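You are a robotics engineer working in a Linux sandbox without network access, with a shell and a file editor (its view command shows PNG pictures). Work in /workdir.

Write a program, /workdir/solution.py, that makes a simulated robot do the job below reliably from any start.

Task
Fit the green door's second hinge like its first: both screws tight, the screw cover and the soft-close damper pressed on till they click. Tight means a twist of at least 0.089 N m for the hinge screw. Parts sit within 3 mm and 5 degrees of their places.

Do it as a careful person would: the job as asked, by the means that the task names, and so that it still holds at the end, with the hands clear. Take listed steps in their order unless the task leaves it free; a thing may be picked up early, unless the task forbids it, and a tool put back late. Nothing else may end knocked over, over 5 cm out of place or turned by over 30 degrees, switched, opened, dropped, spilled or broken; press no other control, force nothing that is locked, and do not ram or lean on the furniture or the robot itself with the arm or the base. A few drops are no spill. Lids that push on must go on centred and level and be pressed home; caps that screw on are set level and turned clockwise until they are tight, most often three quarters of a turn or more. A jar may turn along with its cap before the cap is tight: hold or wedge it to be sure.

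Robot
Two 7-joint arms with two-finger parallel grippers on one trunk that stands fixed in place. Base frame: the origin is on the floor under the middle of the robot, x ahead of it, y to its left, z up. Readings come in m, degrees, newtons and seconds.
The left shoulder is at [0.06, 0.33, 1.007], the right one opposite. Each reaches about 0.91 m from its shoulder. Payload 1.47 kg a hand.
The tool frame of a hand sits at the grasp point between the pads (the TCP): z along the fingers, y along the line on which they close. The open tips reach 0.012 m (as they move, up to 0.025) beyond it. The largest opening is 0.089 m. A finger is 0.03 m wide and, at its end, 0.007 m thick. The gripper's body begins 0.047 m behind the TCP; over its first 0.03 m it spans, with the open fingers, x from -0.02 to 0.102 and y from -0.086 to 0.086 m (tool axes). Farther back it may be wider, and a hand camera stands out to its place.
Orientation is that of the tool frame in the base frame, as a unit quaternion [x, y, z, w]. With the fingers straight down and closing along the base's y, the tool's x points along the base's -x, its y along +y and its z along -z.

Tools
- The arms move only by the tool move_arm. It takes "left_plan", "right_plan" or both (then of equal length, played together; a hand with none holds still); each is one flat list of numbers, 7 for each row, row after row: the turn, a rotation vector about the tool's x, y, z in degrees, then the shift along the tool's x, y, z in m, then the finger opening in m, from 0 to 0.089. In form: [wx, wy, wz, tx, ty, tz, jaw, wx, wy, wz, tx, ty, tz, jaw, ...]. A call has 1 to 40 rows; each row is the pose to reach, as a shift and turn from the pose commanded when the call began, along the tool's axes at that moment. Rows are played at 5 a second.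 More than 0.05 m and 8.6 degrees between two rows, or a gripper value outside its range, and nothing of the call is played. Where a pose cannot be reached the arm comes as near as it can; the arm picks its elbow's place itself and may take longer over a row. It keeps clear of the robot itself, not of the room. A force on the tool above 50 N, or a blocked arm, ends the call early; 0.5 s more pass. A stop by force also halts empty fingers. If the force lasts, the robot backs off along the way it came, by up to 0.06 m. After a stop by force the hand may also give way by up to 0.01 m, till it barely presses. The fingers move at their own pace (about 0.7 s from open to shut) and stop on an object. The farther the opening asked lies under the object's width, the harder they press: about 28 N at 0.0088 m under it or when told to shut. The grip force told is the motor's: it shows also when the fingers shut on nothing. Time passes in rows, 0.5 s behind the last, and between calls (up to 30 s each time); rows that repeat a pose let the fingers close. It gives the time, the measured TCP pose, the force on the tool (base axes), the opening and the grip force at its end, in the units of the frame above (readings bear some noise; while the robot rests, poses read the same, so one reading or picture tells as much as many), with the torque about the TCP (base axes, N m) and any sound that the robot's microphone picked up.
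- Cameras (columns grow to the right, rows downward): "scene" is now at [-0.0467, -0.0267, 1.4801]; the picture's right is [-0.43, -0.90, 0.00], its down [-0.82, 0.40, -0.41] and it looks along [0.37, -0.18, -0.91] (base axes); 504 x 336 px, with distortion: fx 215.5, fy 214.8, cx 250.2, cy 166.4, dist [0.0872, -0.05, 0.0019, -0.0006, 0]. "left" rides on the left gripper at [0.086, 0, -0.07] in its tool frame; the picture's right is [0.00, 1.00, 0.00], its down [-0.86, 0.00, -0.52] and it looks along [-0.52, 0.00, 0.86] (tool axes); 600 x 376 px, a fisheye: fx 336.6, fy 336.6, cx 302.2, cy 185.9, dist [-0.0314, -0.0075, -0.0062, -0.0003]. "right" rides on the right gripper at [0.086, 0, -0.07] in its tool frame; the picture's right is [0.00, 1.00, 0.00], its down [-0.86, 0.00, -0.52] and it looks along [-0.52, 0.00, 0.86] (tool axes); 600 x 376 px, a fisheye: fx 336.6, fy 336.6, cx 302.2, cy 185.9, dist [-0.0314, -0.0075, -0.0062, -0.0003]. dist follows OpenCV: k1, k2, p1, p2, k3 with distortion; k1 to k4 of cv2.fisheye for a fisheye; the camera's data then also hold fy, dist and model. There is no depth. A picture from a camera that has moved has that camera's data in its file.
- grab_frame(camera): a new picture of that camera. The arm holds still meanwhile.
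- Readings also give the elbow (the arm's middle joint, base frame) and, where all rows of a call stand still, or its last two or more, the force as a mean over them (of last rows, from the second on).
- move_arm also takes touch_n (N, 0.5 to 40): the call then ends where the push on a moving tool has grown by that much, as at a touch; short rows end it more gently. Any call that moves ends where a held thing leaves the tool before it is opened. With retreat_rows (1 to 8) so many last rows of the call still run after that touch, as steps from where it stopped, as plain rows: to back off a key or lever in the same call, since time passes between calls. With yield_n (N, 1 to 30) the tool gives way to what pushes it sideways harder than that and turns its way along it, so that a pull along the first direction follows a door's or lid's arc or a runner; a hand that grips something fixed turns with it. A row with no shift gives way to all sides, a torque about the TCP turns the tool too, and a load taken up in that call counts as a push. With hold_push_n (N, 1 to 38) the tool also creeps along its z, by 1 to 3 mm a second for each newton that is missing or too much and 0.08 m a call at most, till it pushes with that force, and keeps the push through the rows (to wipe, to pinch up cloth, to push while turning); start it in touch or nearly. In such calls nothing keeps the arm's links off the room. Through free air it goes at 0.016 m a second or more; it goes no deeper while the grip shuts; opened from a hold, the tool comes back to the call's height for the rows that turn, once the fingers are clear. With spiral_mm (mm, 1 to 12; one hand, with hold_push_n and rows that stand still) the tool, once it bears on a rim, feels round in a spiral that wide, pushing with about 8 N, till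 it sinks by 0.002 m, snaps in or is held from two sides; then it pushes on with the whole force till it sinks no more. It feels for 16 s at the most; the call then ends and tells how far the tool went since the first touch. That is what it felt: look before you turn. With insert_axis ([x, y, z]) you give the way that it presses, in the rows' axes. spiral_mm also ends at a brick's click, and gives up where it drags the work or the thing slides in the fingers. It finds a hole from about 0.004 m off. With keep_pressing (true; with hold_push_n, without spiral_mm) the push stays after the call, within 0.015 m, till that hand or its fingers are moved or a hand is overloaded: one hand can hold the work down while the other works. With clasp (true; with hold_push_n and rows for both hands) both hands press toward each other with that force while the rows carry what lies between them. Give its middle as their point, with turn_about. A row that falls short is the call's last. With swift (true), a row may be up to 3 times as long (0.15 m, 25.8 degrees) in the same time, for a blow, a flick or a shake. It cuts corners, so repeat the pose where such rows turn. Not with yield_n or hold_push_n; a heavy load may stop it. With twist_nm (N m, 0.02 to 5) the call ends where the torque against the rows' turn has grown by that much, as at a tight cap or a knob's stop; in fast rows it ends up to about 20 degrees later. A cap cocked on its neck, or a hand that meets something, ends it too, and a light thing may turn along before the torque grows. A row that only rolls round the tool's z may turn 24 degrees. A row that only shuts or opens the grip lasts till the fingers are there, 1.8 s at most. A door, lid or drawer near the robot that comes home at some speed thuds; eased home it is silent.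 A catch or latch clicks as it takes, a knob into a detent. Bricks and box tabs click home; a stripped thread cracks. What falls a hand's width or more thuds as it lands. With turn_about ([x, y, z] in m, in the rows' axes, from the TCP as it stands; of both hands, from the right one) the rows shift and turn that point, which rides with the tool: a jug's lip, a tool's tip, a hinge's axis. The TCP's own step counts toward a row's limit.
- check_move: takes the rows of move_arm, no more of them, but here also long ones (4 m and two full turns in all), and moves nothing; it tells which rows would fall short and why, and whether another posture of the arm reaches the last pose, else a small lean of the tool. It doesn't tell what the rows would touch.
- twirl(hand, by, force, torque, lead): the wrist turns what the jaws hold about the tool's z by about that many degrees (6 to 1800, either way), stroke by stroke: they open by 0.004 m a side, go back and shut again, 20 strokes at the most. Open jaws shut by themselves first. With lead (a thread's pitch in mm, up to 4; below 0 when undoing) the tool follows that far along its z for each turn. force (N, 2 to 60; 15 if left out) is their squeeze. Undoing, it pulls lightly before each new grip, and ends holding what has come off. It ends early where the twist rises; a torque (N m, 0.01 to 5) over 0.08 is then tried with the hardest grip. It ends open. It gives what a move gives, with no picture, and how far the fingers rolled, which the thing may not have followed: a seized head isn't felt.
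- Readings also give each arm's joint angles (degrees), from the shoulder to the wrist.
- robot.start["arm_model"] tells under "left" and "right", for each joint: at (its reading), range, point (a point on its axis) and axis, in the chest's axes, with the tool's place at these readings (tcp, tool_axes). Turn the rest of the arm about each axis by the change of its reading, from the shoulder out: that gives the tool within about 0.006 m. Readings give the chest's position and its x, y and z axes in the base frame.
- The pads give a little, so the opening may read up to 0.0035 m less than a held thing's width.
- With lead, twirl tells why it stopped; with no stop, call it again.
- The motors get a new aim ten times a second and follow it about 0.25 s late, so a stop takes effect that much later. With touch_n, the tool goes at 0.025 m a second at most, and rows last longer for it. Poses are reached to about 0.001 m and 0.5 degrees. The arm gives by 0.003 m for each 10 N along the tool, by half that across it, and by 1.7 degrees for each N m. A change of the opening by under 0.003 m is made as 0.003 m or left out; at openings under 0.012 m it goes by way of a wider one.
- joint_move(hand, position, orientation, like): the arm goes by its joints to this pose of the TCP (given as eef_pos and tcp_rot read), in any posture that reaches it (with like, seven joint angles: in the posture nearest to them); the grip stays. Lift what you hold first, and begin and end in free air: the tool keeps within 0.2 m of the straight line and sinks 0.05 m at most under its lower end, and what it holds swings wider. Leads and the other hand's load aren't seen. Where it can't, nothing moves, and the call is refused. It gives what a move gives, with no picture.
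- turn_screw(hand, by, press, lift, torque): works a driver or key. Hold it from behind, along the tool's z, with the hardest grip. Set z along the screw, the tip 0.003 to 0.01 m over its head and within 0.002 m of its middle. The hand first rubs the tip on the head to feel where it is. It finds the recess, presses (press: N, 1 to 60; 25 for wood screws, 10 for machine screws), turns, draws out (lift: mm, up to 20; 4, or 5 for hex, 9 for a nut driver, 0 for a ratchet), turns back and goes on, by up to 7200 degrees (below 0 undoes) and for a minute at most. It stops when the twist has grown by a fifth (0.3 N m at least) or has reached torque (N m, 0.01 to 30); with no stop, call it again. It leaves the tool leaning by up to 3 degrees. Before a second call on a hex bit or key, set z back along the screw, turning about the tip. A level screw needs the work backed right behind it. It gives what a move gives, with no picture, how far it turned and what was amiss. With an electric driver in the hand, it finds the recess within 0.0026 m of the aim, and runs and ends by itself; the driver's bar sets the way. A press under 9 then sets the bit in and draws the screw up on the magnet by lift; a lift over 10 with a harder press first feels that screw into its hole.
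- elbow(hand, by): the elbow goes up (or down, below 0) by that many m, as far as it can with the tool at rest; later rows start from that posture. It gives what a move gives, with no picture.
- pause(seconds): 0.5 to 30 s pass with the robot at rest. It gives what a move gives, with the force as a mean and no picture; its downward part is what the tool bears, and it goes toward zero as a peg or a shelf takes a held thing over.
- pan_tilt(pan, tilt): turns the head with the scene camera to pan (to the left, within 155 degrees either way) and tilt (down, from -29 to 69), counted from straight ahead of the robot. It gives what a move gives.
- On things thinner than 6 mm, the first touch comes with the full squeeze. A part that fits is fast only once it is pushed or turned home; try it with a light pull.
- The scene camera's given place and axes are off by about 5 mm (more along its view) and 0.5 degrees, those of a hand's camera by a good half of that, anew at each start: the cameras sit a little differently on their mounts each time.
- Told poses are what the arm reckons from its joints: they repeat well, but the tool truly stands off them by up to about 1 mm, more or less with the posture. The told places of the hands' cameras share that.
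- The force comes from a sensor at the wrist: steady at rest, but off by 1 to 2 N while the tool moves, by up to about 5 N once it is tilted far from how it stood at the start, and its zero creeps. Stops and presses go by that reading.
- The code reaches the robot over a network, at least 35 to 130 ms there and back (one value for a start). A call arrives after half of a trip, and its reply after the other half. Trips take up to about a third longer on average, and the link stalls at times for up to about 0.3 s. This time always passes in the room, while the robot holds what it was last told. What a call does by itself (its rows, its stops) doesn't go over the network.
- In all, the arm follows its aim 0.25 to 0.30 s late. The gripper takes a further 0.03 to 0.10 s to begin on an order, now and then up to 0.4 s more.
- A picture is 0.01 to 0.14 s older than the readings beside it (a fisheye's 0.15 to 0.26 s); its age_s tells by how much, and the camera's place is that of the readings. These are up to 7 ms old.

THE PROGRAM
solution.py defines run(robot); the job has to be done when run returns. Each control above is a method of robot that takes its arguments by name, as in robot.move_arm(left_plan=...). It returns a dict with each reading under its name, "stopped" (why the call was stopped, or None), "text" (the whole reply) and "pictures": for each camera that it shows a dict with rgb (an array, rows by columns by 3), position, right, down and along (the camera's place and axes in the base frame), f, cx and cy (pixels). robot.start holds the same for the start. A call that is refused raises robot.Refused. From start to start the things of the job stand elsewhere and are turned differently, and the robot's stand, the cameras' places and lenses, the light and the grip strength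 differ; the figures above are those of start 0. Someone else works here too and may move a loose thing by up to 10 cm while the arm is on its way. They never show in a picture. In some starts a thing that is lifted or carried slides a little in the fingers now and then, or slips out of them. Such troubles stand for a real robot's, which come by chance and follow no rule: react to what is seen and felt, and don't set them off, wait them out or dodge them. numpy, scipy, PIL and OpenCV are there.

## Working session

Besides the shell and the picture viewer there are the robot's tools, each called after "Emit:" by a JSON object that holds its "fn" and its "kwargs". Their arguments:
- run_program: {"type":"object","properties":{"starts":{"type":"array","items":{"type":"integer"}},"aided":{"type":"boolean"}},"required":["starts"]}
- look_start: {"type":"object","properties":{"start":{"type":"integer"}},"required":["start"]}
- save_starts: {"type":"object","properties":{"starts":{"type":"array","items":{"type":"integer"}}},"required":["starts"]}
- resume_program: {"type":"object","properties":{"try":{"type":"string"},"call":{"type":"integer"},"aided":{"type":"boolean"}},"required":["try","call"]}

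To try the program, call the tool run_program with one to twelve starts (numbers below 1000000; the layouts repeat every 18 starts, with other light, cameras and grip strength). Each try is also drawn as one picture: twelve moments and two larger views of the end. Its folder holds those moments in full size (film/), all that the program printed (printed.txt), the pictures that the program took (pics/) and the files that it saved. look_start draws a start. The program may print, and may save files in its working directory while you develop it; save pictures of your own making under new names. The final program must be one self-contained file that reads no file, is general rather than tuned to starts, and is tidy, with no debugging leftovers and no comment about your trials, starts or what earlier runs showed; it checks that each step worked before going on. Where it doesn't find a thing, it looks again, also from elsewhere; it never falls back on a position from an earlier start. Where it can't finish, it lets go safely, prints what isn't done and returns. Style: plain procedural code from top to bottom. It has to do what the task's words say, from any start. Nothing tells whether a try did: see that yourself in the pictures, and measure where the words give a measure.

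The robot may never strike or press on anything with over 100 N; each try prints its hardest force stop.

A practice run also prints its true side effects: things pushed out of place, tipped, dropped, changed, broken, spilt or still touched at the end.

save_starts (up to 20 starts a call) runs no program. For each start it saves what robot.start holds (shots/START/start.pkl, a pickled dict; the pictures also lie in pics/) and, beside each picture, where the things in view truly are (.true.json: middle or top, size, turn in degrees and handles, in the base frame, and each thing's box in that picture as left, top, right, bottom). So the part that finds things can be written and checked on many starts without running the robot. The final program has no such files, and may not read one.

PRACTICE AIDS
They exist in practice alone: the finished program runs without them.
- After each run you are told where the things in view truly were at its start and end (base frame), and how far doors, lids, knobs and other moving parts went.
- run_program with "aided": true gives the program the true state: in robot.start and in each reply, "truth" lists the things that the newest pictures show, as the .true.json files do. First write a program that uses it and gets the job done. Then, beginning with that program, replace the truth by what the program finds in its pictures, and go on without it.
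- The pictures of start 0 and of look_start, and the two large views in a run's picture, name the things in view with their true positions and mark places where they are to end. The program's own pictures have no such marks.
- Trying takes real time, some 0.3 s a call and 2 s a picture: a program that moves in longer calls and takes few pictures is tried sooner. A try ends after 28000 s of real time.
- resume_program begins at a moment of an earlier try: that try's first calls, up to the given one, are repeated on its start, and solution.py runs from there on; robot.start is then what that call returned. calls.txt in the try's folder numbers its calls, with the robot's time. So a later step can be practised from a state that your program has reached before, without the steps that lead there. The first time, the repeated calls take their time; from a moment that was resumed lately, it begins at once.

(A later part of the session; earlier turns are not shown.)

```bash
cd /workdir && cat src/00_head.py src/10_geom.py src/20_fit.py src/25_models.py
```

```text
"""Fits the door's second cup hinge: hinge into its bore, two screws, screw cover, soft-close damper."""
import cv2
import numpy as np
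from numpy.linalg import inv
from scipy import ndimage
from scipy.spatial.transform import Rotation

MM = 0.001
FLIP = np.diag([1.0, -1.0, -1.0, 1.0])
OPEN = 0.089
HANDS = ("left", "right")
SHOULDER = {"left": np.array([0.06, 0.33, 1.007]), "right": np.array([0.06, -0.33, 1.007])}
# The share of a model's edges that the pictures have to confirm: for a thing that is searched for, and for one whose place is known.
SURE, LIKELY = 0.38, 0.3

# What the program knows: the last reading, the jaws' orders, the cameras' mounts, the bench's height,
# the poses of the things that it has found, and what each hand holds (name, pose in the tool frame).
STATE = {}


class Setback(Exception):
    """A check has failed; the step has to be taken up again."""

# ---------------------------------------------------------------- geometry

def frame(position=(0, 0, 0), rotation=np.eye(3)):
    pose = np.eye(4)
    pose[:3, :3], pose[:3, 3] = rotation, position
    return pose


def shift(x=0.0, y=0.0, z=0.0):
    return frame((x, y, z))


def turn(axis, degrees):
    return frame(rotation=Rotation.from_euler(axis, degrees, degrees=True).as_matrix())


def nudge(six):
    """The pose made of a shift (m) and a rotation vector (rad)."""
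    return frame(six[:3], Rotation.from_rotvec(six[3:]).as_matrix())


def as_six(pose):
    return np.r_[pose[:3, 3], Rotation.from_matrix(pose[:3, :3]).as_rotvec()]


def apply(pose, points):
    return np.asarray(points, float) @ pose[:3, :3].T + pose[:3, 3]


def unit(v):
    return v / (np.linalg.norm(v, axis=-1, keepdims=True) + 1e-12)


def wrap(degrees):
    return (degrees + 180.0) % 360.0 - 180.0


def heading(vector):
    return float(np.degrees(np.arctan2(vector[1], vector[0])))


def angle_of(pose):
    return float(np.degrees(Rotation.from_matrix(pose[:3, :3]).magnitude()))


def tilt_of(pose):
    return float(np.degrees(np.arccos(np.clip(abs(pose[2, 2]), 0, 1))))


def upright(position, facing):
    """A tool pose with the fingers straight down and the camera's side toward the heading `facing`."""
    return shift(*position) @ turn("z", facing) @ FLIP


def tip_reach(jaw):
    """How far the finger tips stand beyond the TCP at this opening."""
    return float(np.interp(jaw, [0.0, 0.02, 0.04, 0.06, 0.075, 0.089], [0.0251, 0.0253, 0.0241, 0.0209, 0.0171, 0.012]))


def lens_pose(view):
    return view["tool"] @ STATE["mount"][view["hand"]]


def to_pixels(view, local):
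    """Pixels of points given in the camera's own axes."""
    across = np.hypot(local[..., 0], local[..., 1]) + 1e-9
    angle = np.minimum(np.arctan2(across, local[..., 2]), 1.25)
    k, a2 = view["dist"], angle * angle
    scale = angle * (1 + a2 * (k[0] + a2 * (k[1] + a2 * (k[2] + a2 * k[3])))) / across
    return np.stack([view["cx"] + view["f"] * scale * local[..., 0], view["cy"] + view["fy"] * scale * local[..., 1]], -1)


def project(view, points):
    return to_pixels(view, apply(inv(lens_pose(view)), points))


def sight_lines(view, pixels):
    pixels = np.asarray(pixels, float)
    a, b = (pixels[..., 0] - view["cx"]) / view["f"], (pixels[..., 1] - view["cy"]) / view["fy"]
    bent, k = np.hypot(a, b) + 1e-9, view["dist"]
    angle = bent
    for _ in range(10):
        a2 = angle * angle
        angle = bent / (1 + a2 * (k[0] + a2 * (k[1] + a2 * (k[2] + a2 * k[3]))))
    local = np.stack([np.sin(angle) * a / bent, np.sin(angle) * b / bent, np.cos(angle)], -1)
    return local @ lens_pose(view)[:3, :3].T


def on_level(view, pixels, height):
    """Where the sight lines of these pixels meet a level plane."""
    eye, lines = lens_pose(view)[:3, 3], sight_lines(view, pixels)
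    return eye + lines * ((height - eye[2]) / lines[..., 2])[..., None]


def sample(image, pixels):
    flat = np.ascontiguousarray(pixels.reshape(-1, 2), np.float32)
    padded = np.concatenate([flat, np.zeros((-len(flat) % 512, 2), np.float32)]).reshape(-1, 512, 2)
    values = cv2.remap(image, padded, None, cv2.INTER_LINEAR, borderMode=cv2.BORDER_REPLICATE)
    return values.reshape((-1,) + image.shape[2:])[:len(flat)].reshape(pixels.shape[:-1] + image.shape[2:])


def inside_picture(view, pixels, margin=3):
    rows, columns = view["rgb"].shape[:2]
    u, v = pixels[..., 0], pixels[..., 1]
    return (u > margin) & (u < columns - 1 - margin) & (v > margin) & (v < rows - 1 - margin)


def hidden_by(boxes, points, eye):
    """Which of the points lie behind one of the boxes (low corner, high corner), seen from the eye."""
    hidden = np.zeros(len(points), bool)
    step = 1.0 / np.where(np.abs(eye - points) < 1e-9, 1e-9, eye - points)
    for low, high in boxes:
        a, b = (low - points) * step, (high - points) * step
        enter, leave = np.minimum(a, b).max(1), np.maximum(a, b).min(1)
        hidden |= (enter < leave) & (leave > 0) & (enter < 1)
    return hidden


def finger_boxes(jaw):
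    """The fingers and their links as boxes in the tool frame."""
    tip, inner, boxes = tip_reach(jaw), jaw / 2, []
    for half, near, far, back, front in ((0.016, 0.0, 0.007, -0.047, 0.0), (0.012, 0.0, 0.0125, -0.047, -0.012),
                                         (0.019, 0.003, 0.022, -0.056, -0.031), (0.019, 0.0, 0.045, -0.09, -0.048)):
        for side in (1, -1):
            ys = sorted((side * (inner + near), side * (inner + far)))
            boxes.append([[-half, ys[0], tip + back], [half, ys[1], tip + front]])
    return np.array(boxes)


def box_points(box, step):
    """Points over the faces of a box (low corner, high corner)."""
    axes = [np.linspace(low, high, int(np.ceil((high - low) / step)) + 1) for low, high in box.T]
    grid = np.stack(np.meshgrid(*axes, indexing="ij"), -1).reshape(-1, 3)
    return grid[((grid == box[0]) | (grid == box[1])).any(1)]


def box_distance(boxes, points):
    """How far each point lies outside the nearest box; below zero inside."""
    gaps = np.maximum(boxes[:, 0] - points[:, None], points[:, None] - boxes[:, 1])
    return (np.linalg.norm(np.maximum(gaps, 0), axis=2) + np.minimum(gaps.max(2), 0)).min(1)


def grown(boxes, margin):
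    return boxes + np.array([[-margin], [margin]])


def top_of(shape, pose):
    return max(apply(pose, box_points(box, 1.0))[:, 2].max() for box in shape["boxes"])

# ---------------------------------------------------------------- edge models and their fit to pictures

def line(start, end, weight=1.0, spacing=1.5):
    """Samples along a straight edge given in mm: rows of point, direction and weight."""
    start, end = np.array(start, float), np.array(end, float)
    count = max(2, int(round(np.linalg.norm(end - start) / spacing)))
    points = start + (end - start) * ((np.arange(count) + 0.5) / count)[:, None]
    return np.c_[points * MM, np.tile(unit(end - start), (count, 1)), np.full(count, weight)]


def arc(centre, radius, first=0, last=360, weight=1.0, axis=2, spacing=1.5):
    count = max(10, int(round(np.radians(last - first) * radius / spacing)))
    a = np.radians(first + (last - first) * (np.arange(count) + 0.5) / count)
    ring = np.roll(np.c_[np.cos(a), np.sin(a), 0 * a], axis + 1, axis=1)
    along = np.roll(np.c_[-np.sin(a), np.cos(a), 0 * a], axis + 1, axis=1)
    return np.c_[(np.array(centre, float) + radius * ring) * MM, along, np.full(count, weight)]


def rectangle(x0, x1, y0, y1, z, weight=1.0, spacing=1.5):
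    return np.vstack([line((x0 + 0.8, y, z), (x1 - 0.8, y, z), weight, spacing) for y in (y0, y1)]
                     + [line((x, y0 + 0.8, z), (x, y1 - 0.8, z), weight, spacing) for x in (x0, x1)])


def box_edges(x0, x1, y0, y1, z0, z1, spacing=1.5):
    posts = [line((x, y, z0 + 0.8), (x, y, z1 - 0.8), 0.5, spacing) for x in (x0, x1) for y in (y0, y1)]
    return np.vstack([rectangle(x0, x1, y0, y1, z1, 1.0, spacing), rectangle(x0, x1, y0, y1, z0, 0.5, spacing)] + posts)


def model(edges, solids=(), rods=()):
    """Edges, the boxes that can hide them (x0, x1, y0, y1, z0, z1) and round rods (start, end, radius), all in mm."""
    boxes = np.array(solids, float).reshape(-1, 3, 2).transpose(0, 2, 1) * MM
    return {"edges": np.vstack([np.zeros((0, 7)), *edges]), "boxes": boxes, "rods": rods}


def outline(shape, eye):
    """The edge samples that a model shows to an eye (model axes), with the outlines of its rods."""
    parts = [shape["edges"]]
    for start, end, radius in shape["rods"]:
        start, end = np.array(start, float), np.array(end, float)
        aside = unit(np.cross(end - start, eye / MM - (start + end) / 2)) * radius
        parts += [line(start + side * aside, end + side * aside, spacing=1.0) for side in (1, -1)]
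    edges = np.vstack(parts)
    end_on = np.abs((unit(eye - edges[:, :3]) * edges[:, 3:6]).sum(1)) > 0.94
    return edges[~hidden_by(grown(shape["boxes"], -0.0003), edges[:, :3], eye) & ~end_on]


def screens(view, shape):
    """What may hide a model in a view, as (boxes, pose): the fingers, what they hold and the other known things."""
    things = list(STATE["things"].items()) + [(name, view["tool"] @ grip) for name, grip in view["held"]]
    return [(grown(finger_boxes(view["jaw"]), 0.0008), view["tool"])] + view["screens"] + [
        (grown(SHAPES[name]["boxes"], -0.0005), pose) for name, pose in things if SHAPES[name] is not shape and name != "keep off"]


def visible_edges(shape, pose, view):
    eye = lens_pose(view)[:3, 3]
    edges = outline(shape, apply(inv(pose), eye))
    points = apply(pose, edges[:, :3])
    shown = inside_picture(view, project(view, points))
    for boxes, place in screens(view, shape) if shape is not FINGERS else ():
        shown &= ~hidden_by(boxes, apply(inv(place), points), apply(inv(place), eye))
    return edges[shown]


def nearest_edges(view, pixels, along, normals, reach):
    """For each sample: how far across (px) the best picture edge lies, and how clear it is (0 to 1)."""
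    steps = np.arange(-reach - 1.5, reach + 1.51, 0.5)
    spots = pixels[:, None] + steps[None, :, None] * normals[:, None]
    profile = sum(sample(view["tone"], spots + s * along[:, None]) for s in (-1.2, 0.0, 1.2)) / 3
    slope = np.linalg.norm(profile[:, 2:] - profile[:, :-2], axis=2)
    middle, steps = slope[:, 1:-1], steps[2:-2]
    level = np.linalg.norm(profile[:, 2:-2], axis=2) + 25.0
    clear = 1 - np.exp(-np.maximum(middle - view["noise"], 0) / level / 0.05)
    peaks = (middle >= slope[:, :-2]) & (middle > slope[:, 2:])
    best = (peaks * (clear + 0.1 * middle / level) * np.exp(-0.5 * (steps / (0.8 * reach)) ** 2)).argmax(1)
    row = np.arange(len(best))
    before, top, after = slope[row, best], slope[row, best + 1], slope[row, best + 2]
    fine = np.clip(0.25 * (before - after) / np.minimum(before - 2 * top + after, -1e-6), -0.25, 0.25)
    return steps[best] + fine, (clear * peaks)[row, best]


def edge_terms(shape, pose, view, reach):
    """For each visible sample: how its pixel moves across the edge as the model moves in the camera's axes (six
    columns), how far off the picture's edge lies, how clear that is, and the sample's weight."""
    edges, in_lens = visible_edges(shape, pose, view), inv(lens_pose(view)) @ pose
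    if len(edges) < 4:
        return np.zeros((0, 9))
    points = apply(in_lens, edges[:, :3])
    pixels = to_pixels(view, points)
    along = unit(to_pixels(view, apply(in_lens, edges[:, :3] + 0.0005 * edges[:, 3:6])) - pixels)
    normals = np.c_[-along[:, 1], along[:, 0]]
    slopes = np.stack([((to_pixels(view, points + step) - pixels) * normals).sum(1) for step in 1e-5 * np.eye(3)], 1) / 1e-5
    return np.c_[slopes, np.cross(points, slopes), np.c_[nearest_edges(view, pixels, along, normals, reach)], edges[:, 6]]


def in_own_axes(terms, in_lens):
    """The six columns of edge_terms for motions along and about the model's own axes."""
    rotation, place = in_lens[:3, :3], in_lens[:3, 3]
    return np.c_[terms[:, :3] @ rotation, (terms[:, 3:6] - np.cross(place, terms[:, :3])) @ rotation]


def best_step(slopes, terms, reach, gone, freedom):
    """The robust least-squares step, held back by each motion's freedom, and the share of edges that then agree."""
    gaps, clears, weights = terms[:, 6:].T
    hold = (np.maximum(freedom, 1e-4) * np.tile(np.repeat([MM, np.pi / 180], 3), len(gone) // 6)) ** -2.0
    step = np.zeros(len(gone))
    for _ in range(5):
        trust = 0.5 * weights * clears / (1 + ((gaps - slopes @ step) / (0.35 * reach)) ** 2) ** 1.5
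        step = np.linalg.solve(slopes.T @ (slopes * trust[:, None]) + np.diag(hold), slopes.T @ (trust * gaps) - gone * hold)
    return step, float((weights * clears * np.exp(-0.5 * ((gaps - slopes @ step) / 0.7) ** 2)).sum() / (weights.sum() + 3.0))


def fit_pose(shape, views, pose, freedom, reaches=(5, 4, 3, 2, 1.5, 1.5)):
    """Pulls a model onto the pictures' edges. `freedom` is how far each of its six motions may plausibly go
    (mm and degrees, model axes). Returns the pose and the share of its edges that the pictures confirm."""
    first, share = pose, 0.0
    for reach in reaches:
        terms = [edge_terms(shape, pose, view, reach) for view in views]
        slopes = np.vstack([in_own_axes(t, inv(lens_pose(view)) @ pose) for t, view in zip(terms, views)])
        step, share = best_step(slopes, np.vstack(terms), reach, as_six(inv(first) @ pose), freedom)
        pose = pose @ nudge(step)
    return pose, share


def calibrate(views, door, reaches):
    """Finds how the cameras sit on the hands, from the open fingers and, if given, the door. Returns the door's pose."""
    first, freedom = door, [4, 4, 4, 0.4, 0.4, 0.4] * 2 + [20, 20, 3, 0.05, 0.05, 3]
    for reach in reaches:
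        terms, slopes = [], []
        for view in views:
            column = 6 * HANDS.index(view["hand"])
            for shape, pose in ((FINGERS, view["tool"]), (DOOR, door)):
                if pose is not None:
                    terms.append(edge_terms(shape, pose, view, reach))
                    slopes.append(np.zeros((len(terms[-1]), 18)))
                    slopes[-1][:, column:column + 6] = -terms[-1][:, :6]
                    slopes[-1][:, 12:] = in_own_axes(terms[-1], inv(lens_pose(view)) @ pose) * (shape is DOOR)
        gone = [as_six(inv(NOMINAL_MOUNT) @ STATE["mount"][hand]) for hand in HANDS]
        gone.append(np.zeros(6) if door is None else as_six(inv(first) @ door))
        step, _ = best_step(np.vstack(slopes), np.vstack(terms), reach, np.concatenate(gone), freedom)
        STATE["mount"] = {hand: STATE["mount"][hand] @ nudge(step[6 * k:6 * k + 6]) for k, hand in enumerate(HANDS)}
        door = None if door is None else door @ nudge(step[12:])
    return door


def make_view(picture, hand, tool, jaw, held=()):
    view = {key: picture[key] for key in ("rgb", "f", "fy", "cx", "cy", "dist")}
    tone = cv2.GaussianBlur(picture["rgb"].astype(np.float32), (0, 0), 0.6)
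    grain = np.linalg.norm(tone[:, 1:] - tone[:, :-1], axis=2)
    view.update(hand=hand, tool=tool, jaw=jaw, held=held, screens=[], tone=tone, noise=1.2 * float(np.median(grain)))
    return view


# ---------------------------------------------------------------- the parts (mm)

NOMINAL_MOUNT = shift(0.086, 0.0, -0.07) @ turn("y", -31.15) @ turn("z", 90)

# Hinge: origin in the middle of the cup, level with the flange's underside; x toward the screws, the arm at -x.
HINGE = model(
    [box_edges(-71.4, -20.3, -8, 8, 8.6, 20.95), rectangle(-49.6, -37.55, -3.5, 3.5, 20.95), arc((-61.56, 0, 20.95), 3, weight=0.3),
     arc((0, 0, 2), 18.9, 90, 270), line((-4.5, -4.2, 10.85), (-4.5, 4.2, 10.85), 0.5), line((-0.4, -8.4, 2), (-0.4, 8.4, 2), 0.5)]
    + [edge for s in (1, -1) for edge in (
        line((17.9, s * 5, 2), (17.9, s * 30, 2)), line((2.2, s * 31, 2), (17.1, s * 31, 2)), line((1.4, s * 19.5, 2), (1.4, s * 30.2, 2)),
        arc((9.5, s * 22.5, 2), 2.9), line((-19.8, s * 5.2, 10.85), (-5.5, s * 5.2, 10.85), 0.5), line((-14, s * 8.4, 2), (-0.9, s * 8.4, 2), 0.5))],
    [(-71.4, -20.3, -8, 8, 8.6, 20.95), (-26, -4.5, -5.2, 5.2, 3.5, 10.85), (1.4, 17.9, -31, 31, 0, 2),
     (-13.3, 13.3, -13.3, 13.3, -11.5, 2), (-17, 17, -8, 8, -11.5, 2), (-8, 8, -17, 17, -11.5, 2)])

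# Damper: origin under the middle of its body, level with the skirts' lower ends; x along the plunger.
DAMPER = model(
    [box_edges(-15.16, 15.16, -10.58, 10.58, 9.9, 21.33), arc((28.14, 0, 15.6), 4.5, axis=0, weight=0.5)]
    + [line((-13.5, s * 10.63, 0), (13.5, s * 10.63, 0), 0.5) for s in (1, -1)]
    + [line((a * 14.26, s * w, 0.8), (a * 14.26, s * w, 8.4), 0.5) for s in (1, -1) for a in (1, -1) for w in (10.63, 8.45)],
    [(-15.16, 15.16, -10.58, 10.58, 9.9, 21.33), (-14.26, 14.26, 8.45, 10.63, 0, 11), (-14.26, 14.26, -10.63, -8.45, 0, 11),
     (14, 28.14, -3.4, 3.4, 12.2, 19)], [((16.2, 0, 15.6), (27.1, 0, 15.6), 4.5)])

# Cover: origin in the middle of its underside, long side along y.
COVER = model([box_edges(-8.1, 8.1, -30.7, 30.7, 0, 9.9)], [(-8.1, 8.1, -30.7, 30.7, 0, 9.9)])

# Screw: origin under the head, x toward the point.
SCREW = model(
    [arc((x, 0, 0), radius, axis=0, weight=weight, spacing=1) for x, radius, weight in
     ((0, 4.45, 0.7), (-4, 3.75, 0.7), (-4, 2.55, 0.45), (12, 2.07, 0.5))],
    [(-4.1, 0, -3.1, 3.1, -3.1, 3.1), (-2.3, 0, -4.4, 4.4, -1.6, 1.6), (-2.3, 0, -1.6, 1.6, -4.4, 4.4), (0, 12, -1.7, 1.7, -1.7, 1.7)],
    [((0.5, 0, 0), (11.7, 0, 0), 2.3), ((-2.6, 0, 0), (0, 0, 0), 4.45)])

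# Door: origin in the middle of the empty bore on the top face, x away from the hinge edge, the first hinge at y = 160.
CLAMPS = [(90.5, 150.5, -94, -64, -22, 6), (90.5, 150.5, 224, 254, -22, 6)]
DOOR = model(
    [rectangle(-22.5, 180.5, -68, 228, 0, 0.5, spacing=4), arc((0, 0, 0), 17.3, weight=1.5)]
    + [arc((9.5, s * 22.5, 0), 2.3, weight=2) for s in (1, -1)] + [rectangle(*c[:4], c[5], 0.5, spacing=4) for c in CLAMPS],
    [(-22.5, 180.5, -68, 228, -22, 0), (-25, 183, -70.5, 230.5, -22, -18)])
DOOR_FITTINGS = model([], [(-71.4, -20, 152, 168, 8.6, 21), (-56.2, -12.9, 149.4, 170.6, 11.9, 33.3),
                           (-20, 17.6, 141, 179, 0, 11), (1.4, 17.6, 129, 191, 0, 11.7)] + CLAMPS)

# The two wooden holders on the bench: origin in the middle of the top face.
RACK = model([rectangle(-14, 14, -40, 40, 0)] + [arc((0, s * 20, 0), 2.55) for s in (1, -1)], [(-14, 14, -40, 40, -16, 0)])
CUP_BLOCK = model([rectangle(-28, 28, -32, 32, 0), arc((0, 0, 0), 17.85)], [(-28, 28, -32, 32, -18, 0)])

# The wide open fingers in the tool frame.
FINGERS = model([edge for s in (1, -1) for edge in (
    line((-10, s * 44.6, 11), (10, s * 44.6, 11), 0.4), line((-15, s * 44.72, 5), (-15, s * 44.72, -24), 0.4),
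    line((16, s * 51.3, 7), (16, s * 51.3, -1), 0.4), line((9, s * 57.45, -3), (9, s * 57.45, -12), 0.4),
    line((15, s * 47.3, 10.86), (15, s * 50.8, 10.86), 0.4))])

# Driver: origin at the bit's tip, z up the shaft, the way bar along x with its red end out at -x.
DRIVER = model(
    [box_edges(-31, 20.2, -3.8, 3.8, 98, 107, spacing=0.7)] + [edge for a in (1, -1) for edge in (
        *(line((-12, a * 20.95, z), (12, a * 20.95, z)) for z in (126, 190)),
        *(line((x, a * 20.95, 127), (x, a * 20.95, 189), 0.7) for x in (13, -13)),
        *(line((a * 1.5, b * 2.1, 220.7), (a * 1.5, b * 5.7, 220.7), 1, 0.7) for b in (1, -1)),
        *(line((b * 2.1, a * 1.5, 220.7), (b * 5.7, a * 1.5, 220.7), 1, 0.7) for b in (1, -1)))],
    [(-20.75, 20.75, -15, 15, 118, 214.5), (-15, 15, -20.75, 20.75, 118, 214.5), (-19, 19, -19, 19, 114, 218.5),
     (-15, 15, -15, 15, 112, 220.5), (-13, 13, -13, 13, 86, 112), (-31, 20.2, -3.8, 3.8, 98, 107), (-3, 3, -3, 3, 0, 86)],
    [rod for a in (14.75, -14.75) for b, z in ((14.75, 118.3), (-14.75, 214.5)) for rod in (
        ((a, b, 118), (a, b, 213), 6), ((a, -14, z), (a, 14, z), 6), ((-14, a, z), (14, a, z), 6))])

# The driver's block: origin in the middle of the top face.
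TOOL_BLOCK = model([box_edges(-35, 35, -52.5, 52.5, -70, 0, spacing=3), arc((0, 0, 0), 4.2, weight=2, spacing=1)],
                   [(-35, 35, -52.5, 52.5, -70, 0)])

# Room to keep off, in the door's axes: the leaflet that leans behind the door and the label feeder beside it.
KEEP_OFF = model([], [(x, 400, -210, 310, -22, z) for x, z in ((185, 45), (235, 105), (280, 170), (325, 245))]
                 + [(-22, 112, 348, 432, -22, 42)])

# The gripper's body, its camera and the wrist in the tool frame.
HAND_BODY = model([], [(-38, 38, -56, 56, -170, -50), (30, 110, -22, 22, -125, -55), (-58, 0, -20, 20, -135, -88),
                       (-50, 50, -50, 50, -240, -170)])

SHAPES = {"door": DOOR, "fittings": DOOR_FITTINGS, "keep off": KEEP_OFF, "rack": RACK, "cup block": CUP_BLOCK,
          "tool block": TOOL_BLOCK, "driver": DRIVER, "hinge": HINGE, "damper": DAMPER, "cover": COVER,
          "first screw": SCREW, "second screw": SCREW}
SCREWS = ("first screw", "second screw")
LOOSE_PARTS = ("hinge", "damper", "cover") + SCREWS

# The parts' places in the hinge's axes.
SEATS = {"hinge": np.eye(4), "cover": shift(0.0095, 0, 0.00175), "damper": shift(-0.041, 0, 0.0119)}
HOLES = [shift(0.0095, side * 0.0225, 0.002) @ turn("y", 90) for side in (-1, 1)]
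```

```bash
cd /workdir && cat src/30_search.py src/40_motion.py
```

```text
# ---------------------------------------------------------------- searching the pictures

def open_pixels(view, shape, above):
    """A picture that is 1 where the view is free of the fingers and of the known things that rise above a height."""
    free = np.zeros(view["rgb"].shape[:2], np.uint8)
    free[3:-3, 3:-3] = 1
    for boxes, pose in screens(view, shape):
        if top_of({"boxes": boxes}, pose) > above:
            for box in grown(boxes, 0.001):
                pixels = project(view, apply(pose, box_points(box, 0.02)))
                cv2.fillConvexPoly(free, cv2.convexHull(pixels.round().astype(np.int32)), 0)
    return cv2.erode(free, np.ones((5, 5), np.uint8)).astype(np.float32)


def around(place, reach):
    return place[0] - reach, place[0] + reach, place[1] - reach, place[1] + reach


def level_grid(area, cell, height):
    xs, ys = np.arange(area[0], area[1], cell), np.arange(area[2], area[3], cell)
    return np.stack(np.meshgrid(xs, ys, [height], indexing="ij"), -1)[:, :, 0]


def from_above(view, grid, cell):
    """The picture laid out on a level grid, smoothed to the grid's fineness, and the pixels that it came from."""
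    pixels = project(view, grid)
    coarse = 0.45 * cell * view["f"] / max(lens_pose(view)[2, 3] - grid[0, 0, 2], 0.03)
    return sample(cv2.GaussianBlur(view["tone"], (0, 0), coarse), pixels), pixels


def edge_maps(views, masks, grid, cell):
    """For eight directions: how clearly the views agree on an edge that runs that way at each spot of a level grid."""
    total, seen = np.zeros((8,) + grid.shape[:2], np.float32), np.full(grid.shape[:2], 0.5, np.float32)
    for view, mask in zip(views, masks):
        image, pixels = from_above(view, grid, cell)
        free, level = sample(mask, pixels), np.linalg.norm(image, axis=2) + 25.0
        a, b = cv2.Sobel(image, -1, 0, 1, scale=0.125), cv2.Sobel(image, -1, 1, 0, scale=0.125)
        aa, ab, bb = ((p * q).sum(2) / level ** 2 for p, q in ((a, a), (a, b), (b, b)))
        across = [np.sqrt(np.maximum(aa * np.sin(t) ** 2 - ab * np.sin(2 * t) + bb * np.cos(t) ** 2, 0))
                  for t in np.arange(8, dtype=np.float32) * np.float32(np.pi / 8)]
        for k in range(8):
            strength = 1 - np.exp(-np.maximum(across[k] - 1.2 * across[k - 4] - 0.006, 0) / 0.035)
            total[k] += free * cv2.dilate(strength, cv2.getStructuringElement(cv2.MORPH_CROSS, (3, 3)))
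        seen += free
    return total / seen


def top_edges(shape, rest, count=90):
    """Up to `count` samples of the edges that a model in this resting pose shows from above, in the bench's axes."""
    edges = outline(shape, apply(inv(rest), rest[:3, 3] + [0, 0, 5.0]))
    edges = np.c_[apply(rest, edges[:, :3]), edges[:, 3:6] @ rest[:3, :3].T, edges[:, 6]]
    edges = edges[(edges[:, 6] >= 0.5) & (np.abs(edges[:, 5]) < 0.6)]
    return edges[np.unique(np.linspace(0, len(edges) - 1, count).astype(int))]


def search(shape, rests, views, area, cell, turns, count=4):
    """Tries a model at every spot of an area, in each resting pose and turn. Returns the likeliest poses."""
    top, storey, maps = top_of(shape, rests[0]), 3 * cell, {}
    masks = [open_pixels(view, shape, top) for view in views]
    size = level_grid(area, cell, top).shape[:2]
    best, choice, tried = np.zeros(size, np.float32), np.zeros(size, int), []
    for rest in rests:
        edges = top_edges(shape, rest)
        middle = (edges[:, :3].max(0) + edges[:, :3].min(0)) / 2 * [1, 1, 0]
        levels = np.round((edges[:, 2] - top) / storey).astype(int)
        for level in set(levels) - set(maps):
            maps[level] = edge_maps(views, masks, level_grid(area, cell, top + level * storey), cell)
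        rim = int(np.linalg.norm(edges[:, :2] - middle[:2], axis=1).max() / cell) + 2
        padded = {level: np.pad(maps[level], ((0, 0), (rim, rim), (rim, rim))) for level in set(levels)}
        for degrees in turns:
            spin = turn("z", degrees) @ shift(*-middle)
            offsets = np.round(apply(spin, edges[:, :3])[:, :2] / cell).astype(int) + rim
            bins = np.round((np.degrees(np.arctan2(edges[:, 4], edges[:, 3])) + degrees) / 22.5).astype(int) % 8
            score = np.zeros(size, np.float32)
            for (i, j), level, k in zip(offsets, levels, bins):
                score += padded[level][k, i:i + size[0], j:j + size[1]]
            score /= len(edges)
            choice[score > best] = len(tried)
            best = np.maximum(best, score)
            tried.append(spin @ rest)
    peaks = np.argwhere((best == ndimage.maximum_filter(best, 5)) & (best > 0.05))
    peaks = peaks[np.argsort(-best[tuple(peaks.T)])[:count]]
    return [shift(area[0] + i * cell, area[2] + j * cell) @ tried[choice[i, j]] for i, j in peaks]


def specks(views, area, height, count=8):
    """The spots of a level where most views show something small on a plain ground, the strongest first."""
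    grid, layers = level_grid(area, MM, height), []
    for view in views:
        image, pixels = from_above(view, grid, MM)
        ground = cv2.medianBlur(image.astype(np.uint8), 21).astype(np.float32)
        odd = np.linalg.norm(image - ground, axis=2) / (np.linalg.norm(ground, axis=2) + 25.0)
        free = sample(open_pixels(view, None, height), pixels)
        share = cv2.GaussianBlur(free, (0, 0), 2.5)
        layers.append(np.where(share > 0.6, cv2.GaussianBlur(odd * free, (0, 0), 2.5) / np.maximum(share, 0.6), np.inf))
    layers = np.sort(layers, axis=0)
    seen = np.isfinite(layers).sum(0)
    strength = np.where(seen > 1, np.take_along_axis(layers, (seen // 3)[None], 0)[0], 0.0)
    peaks = np.argwhere((strength == ndimage.maximum_filter(strength, 17)) & (strength > 0.03))
    spots = grid[tuple(peaks[np.argsort(-strength[tuple(peaks.T)])].T)]
    return [spot for spot in spots if room_at(spot[None], columns=False) > 0.002][:count]


def glitter(views, screw):
    """How much more fine light and shade the pictures show within a screw's outline than round it (0 to 1)."""
    rims = [apply(screw, np.vstack([arc((x, 0, 0), radius, axis=0)[:, :3] for x in ends]))
            for ends, radius in (((-3.5, 0), 4.2), ((0, 12), 2.1))]
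    marks = []
    for view in views:
        free, body = open_pixels(view, SCREW, screw[2, 3] - 0.002) > 0, np.zeros(view["rgb"].shape[:2], np.uint8)
        for rim in rims:
            cv2.fillConvexPoly(body, cv2.convexHull(project(view, rim).round().astype(np.int32)), 1)
        fineness = view["f"] * MM / np.linalg.norm(lens_pose(view)[:3, 3] - screw[:3, 3])
        away = cv2.distanceTransform(1 - body, cv2.DIST_L2, 3) / fineness
        inner, ring = free & (body > 0), free & (away > 3) & (away < 7)
        if inner.sum() > max(10, 0.6 * body.sum()) and ring.sum() > 0.5 * inner.sum():
            smooth = cv2.GaussianBlur(view["tone"], (0, 0), 1.5 * fineness)
            busy = np.minimum(np.linalg.norm(view["tone"] - smooth, axis=2) / (np.linalg.norm(smooth, axis=2) + 25) / 0.15, 1)
            marks.append(busy[inner].mean() - busy[ring].mean())
    return float(np.median(marks)) if marks else 0.0


def resting_poses(name, floor):
    """How a thing can lie on a level at this height."""
    if name == "hinge":
        tilts = np.radians([19, 9, -1, -12])
        return [shift(z=floor + 0.0115 * np.cos(t) + 0.0175 * abs(np.sin(t))) @ turn("y", -np.degrees(t)) for t in tilts]
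    if name in SCREWS:
        return [shift(z=floor + 0.0041) @ turn("y", 12.5)]
    return [shift(z=floor - SHAPES[name]["boxes"][:, 0, 2].min())]


def best_fit(shape, views, guesses, freedom, reaches=(5, 4, 3, 2, 1.5, 1.5)):
    fits = [fit_pose(shape, views, guess, freedom, reaches) for guess in guesses]
    return max(fits, key=lambda fit: fit[1], default=(np.eye(4), 0.0))


def best_lie(name, views, guesses):
    """The best fit of a lying thing from these guesses, and how sure it is."""
    if name in SCREWS:
        pose, share = best_fit(SCREW, views, guesses, (2, 2, 0.5, 0.1, 0.7, 10), (3, 2, 1.5, 1.5))
        return pose, 0.55 * (share + glitter(views, pose)) if share else 0.0
    return best_fit(SHAPES[name], views, guesses, (3, 3, 3, 6, 6, 4) if name == "hinge" else (3, 3, 0.7, 0.5, 0.5, 4))


def locate(name, views, area, floor):
    """The best pose of a thing that lies on this level within the area, and how sure it is."""
    shape, rests = SHAPES[name], resting_poses(name, floor)
    if name in SCREWS:
        guesses = search(shape, rests, views, area, 0.0006, range(0, 360, 12), 3)
        guesses += [turn_about(guess, [0.004, 0, 0], 180) for guess in guesses]
    else:
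        guesses = search(shape, rests, views, area, 0.0015, range(0, 360 if name in ("hinge", "damper") else 180, 4))
        guesses += [guess @ turn("z", 180) for guess in guesses[:2] if name == "damper"]
    return best_lie(name, views, guesses)


def turn_about(pose, point, degrees):
    """The pose turned about the vertical through one of its own points."""
    centre = apply(pose, point)
    return shift(*centre) @ turn("z", degrees) @ shift(*-centre) @ pose

# ---------------------------------------------------------------- moving the arms

def note(reply, *hands):
    """Keeps a reply as the last reading. The hands named are taken to be commanded to where they now are."""
    STATE["reading"] = reply
    STATE["heard"] += str(reply.get("heard") or "")
    STATE["aim"].update({hand: tool_pose(hand) for hand in hands})
    return reply


def tool_pose(hand):
    reading = STATE["reading"]
    return frame(reading[hand + "_eef_pos"], Rotation.from_quat(reading[hand + "_tcp_rot"]).as_matrix())


def opening(hand):
    return float(STATE["reading"][hand + "_gripper_width"])


def facing_of(pose):
    """The heading that the camera's side has once the tool's lean is taken out."""
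    lean = Rotation.align_vectors([[0, 0, -1.0]], [pose[:3, 2]])[0]
    return heading(lean.apply(pose[:3, 0]))


def twist_of(hand, pose):
    """About what the last joint has to give for this pose: 0 with the camera facing away from the shoulder."""
    wrist = apply(pose, [0, 0, -0.22])
    return wrap(heading(wrist - SHOULDER[hand]) - facing_of(pose))


def swing(hand, start, end):
    """The turn about the vertical from one pose to the other that keeps the last joint off its end stops."""
    bearings = [heading(apply(pose, [0, 0, -0.22]) - SHOULDER[hand]) for pose in (start, end)]
    return wrap(bearings[1] - bearings[0]) - (twist_of(hand, end) - twist_of(hand, start))


def between(hand, start, end, stride=0.04, degrees=8.0):
    """Evenly spaced poses from start (left out) to end."""
    spin = swing(hand, start, end)
    if abs(wrap(spin)) < 30 and np.linalg.norm(end[:3, 3] - start[:3, 3]) < 0.05 and abs(spin) > 320:
        spin = wrap(spin)
    lean = Rotation.from_matrix((inv(turn("z", spin) @ start) @ end)[:3, :3]).as_rotvec()
    way = end[:3, 3] - start[:3, 3]
    count = int(np.ceil(max(1, np.linalg.norm(way) / stride, (abs(spin) + np.degrees(np.linalg.norm(lean))) / degrees)))
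    return [frame(start[:3, 3] + t * way, (turn("z", t * spin) @ start @ nudge(np.r_[0, 0, 0, t * lean]))[:3, :3])
            for t in np.arange(1, count + 1) / count]


def rows_for(hand, poses, jaw):
    start, rows = inv(STATE["aim"][hand]), []
    for pose in poses:
        step = start @ pose
        rows += [*Rotation.from_matrix(step[:3, :3]).as_rotvec(degrees=True), *step[:3, 3], jaw]
    return [float(value) for value in rows]


def check_hold(hand):
    if hand in STATE["held"] and (abs(opening(hand) - STATE["width"][hand]) > 0.003 or "left the tool" in str(STATE["reading"]["stopped"])):
        raise Setback(f"the {STATE['held'][hand][0]} has slipped in the {hand} hand")


def play(robot, hand, poses, jaw=None, **options):
    """Sends the hand through these poses. Returns the last reply."""
    if jaw is not None:
        STATE["jaw"][hand] = float(np.clip(jaw, 0.0, OPEN))
    for first in range(0, len(poses), 38):
        leg = poses[first:first + 38]
        reply = note(robot.move_arm(**{hand + "_plan": rows_for(hand, leg, STATE["jaw"][hand])}, **options), hand)
        check_hold(hand)
        if reply["stopped"]:
            break
        distance, angle = miss(hand, leg[-1])
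        if distance < 0.0015 and angle < 1.5 and "hold_push_n" not in options:
            # The arm lands with some scatter about its command, so only a part of the miss is believed.
            STATE["aim"][hand] = leg[-1] @ nudge(0.3 * as_six(inv(leg[-1]) @ tool_pose(hand)))
    return STATE["reading"]


def miss(hand, goal):
    error = inv(goal) @ tool_pose(hand)
    return np.linalg.norm(error[:3, 3]), angle_of(error)


def move(robot, hand, *stops, jaw=None, stride=0.04, rest=1, **options):
    """Moves in straight legs through the stops. Tells whether the hand got there."""
    poses = [STATE["aim"][hand]]
    for stop in stops:
        poses += between(hand, poses[-1], stop, stride)
    reply = play(robot, hand, poses[1:] + poses[-1:] * rest, jaw, **options)
    distance, angle = miss(hand, stops[-1])
    return not reply["stopped"] and distance < 0.004 and angle < 2.0


def set_jaw(robot, hand, jaw):
    play(robot, hand, [STATE["aim"][hand]] * 2, jaw)
    return opening(hand)


def look(robot, hand):
    picture = robot.grab_frame(camera=hand)["pictures"][hand]
    return make_view(picture, hand, tool_pose(hand), opening(hand), [STATE["held"][hand]] if hand in STATE["held"] else [])


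def take_posture(robot, hand, pose):
    """Goes by the joints, high above the bench, into the plain elbow-up posture."""
    sign = 1 if hand == "right" else -1
    like = [sign * heading(pose[:3, 3] - SHOULDER[hand]), -20, 0, 120, 0, 75, sign * twist_of(hand, pose)]
    note(robot.joint_move(hand=hand, position=pose[:3, 3].tolist(), like=[float(v) for v in like],
                          orientation=Rotation.from_matrix(pose[:3, :3]).as_quat().tolist()), hand)
```

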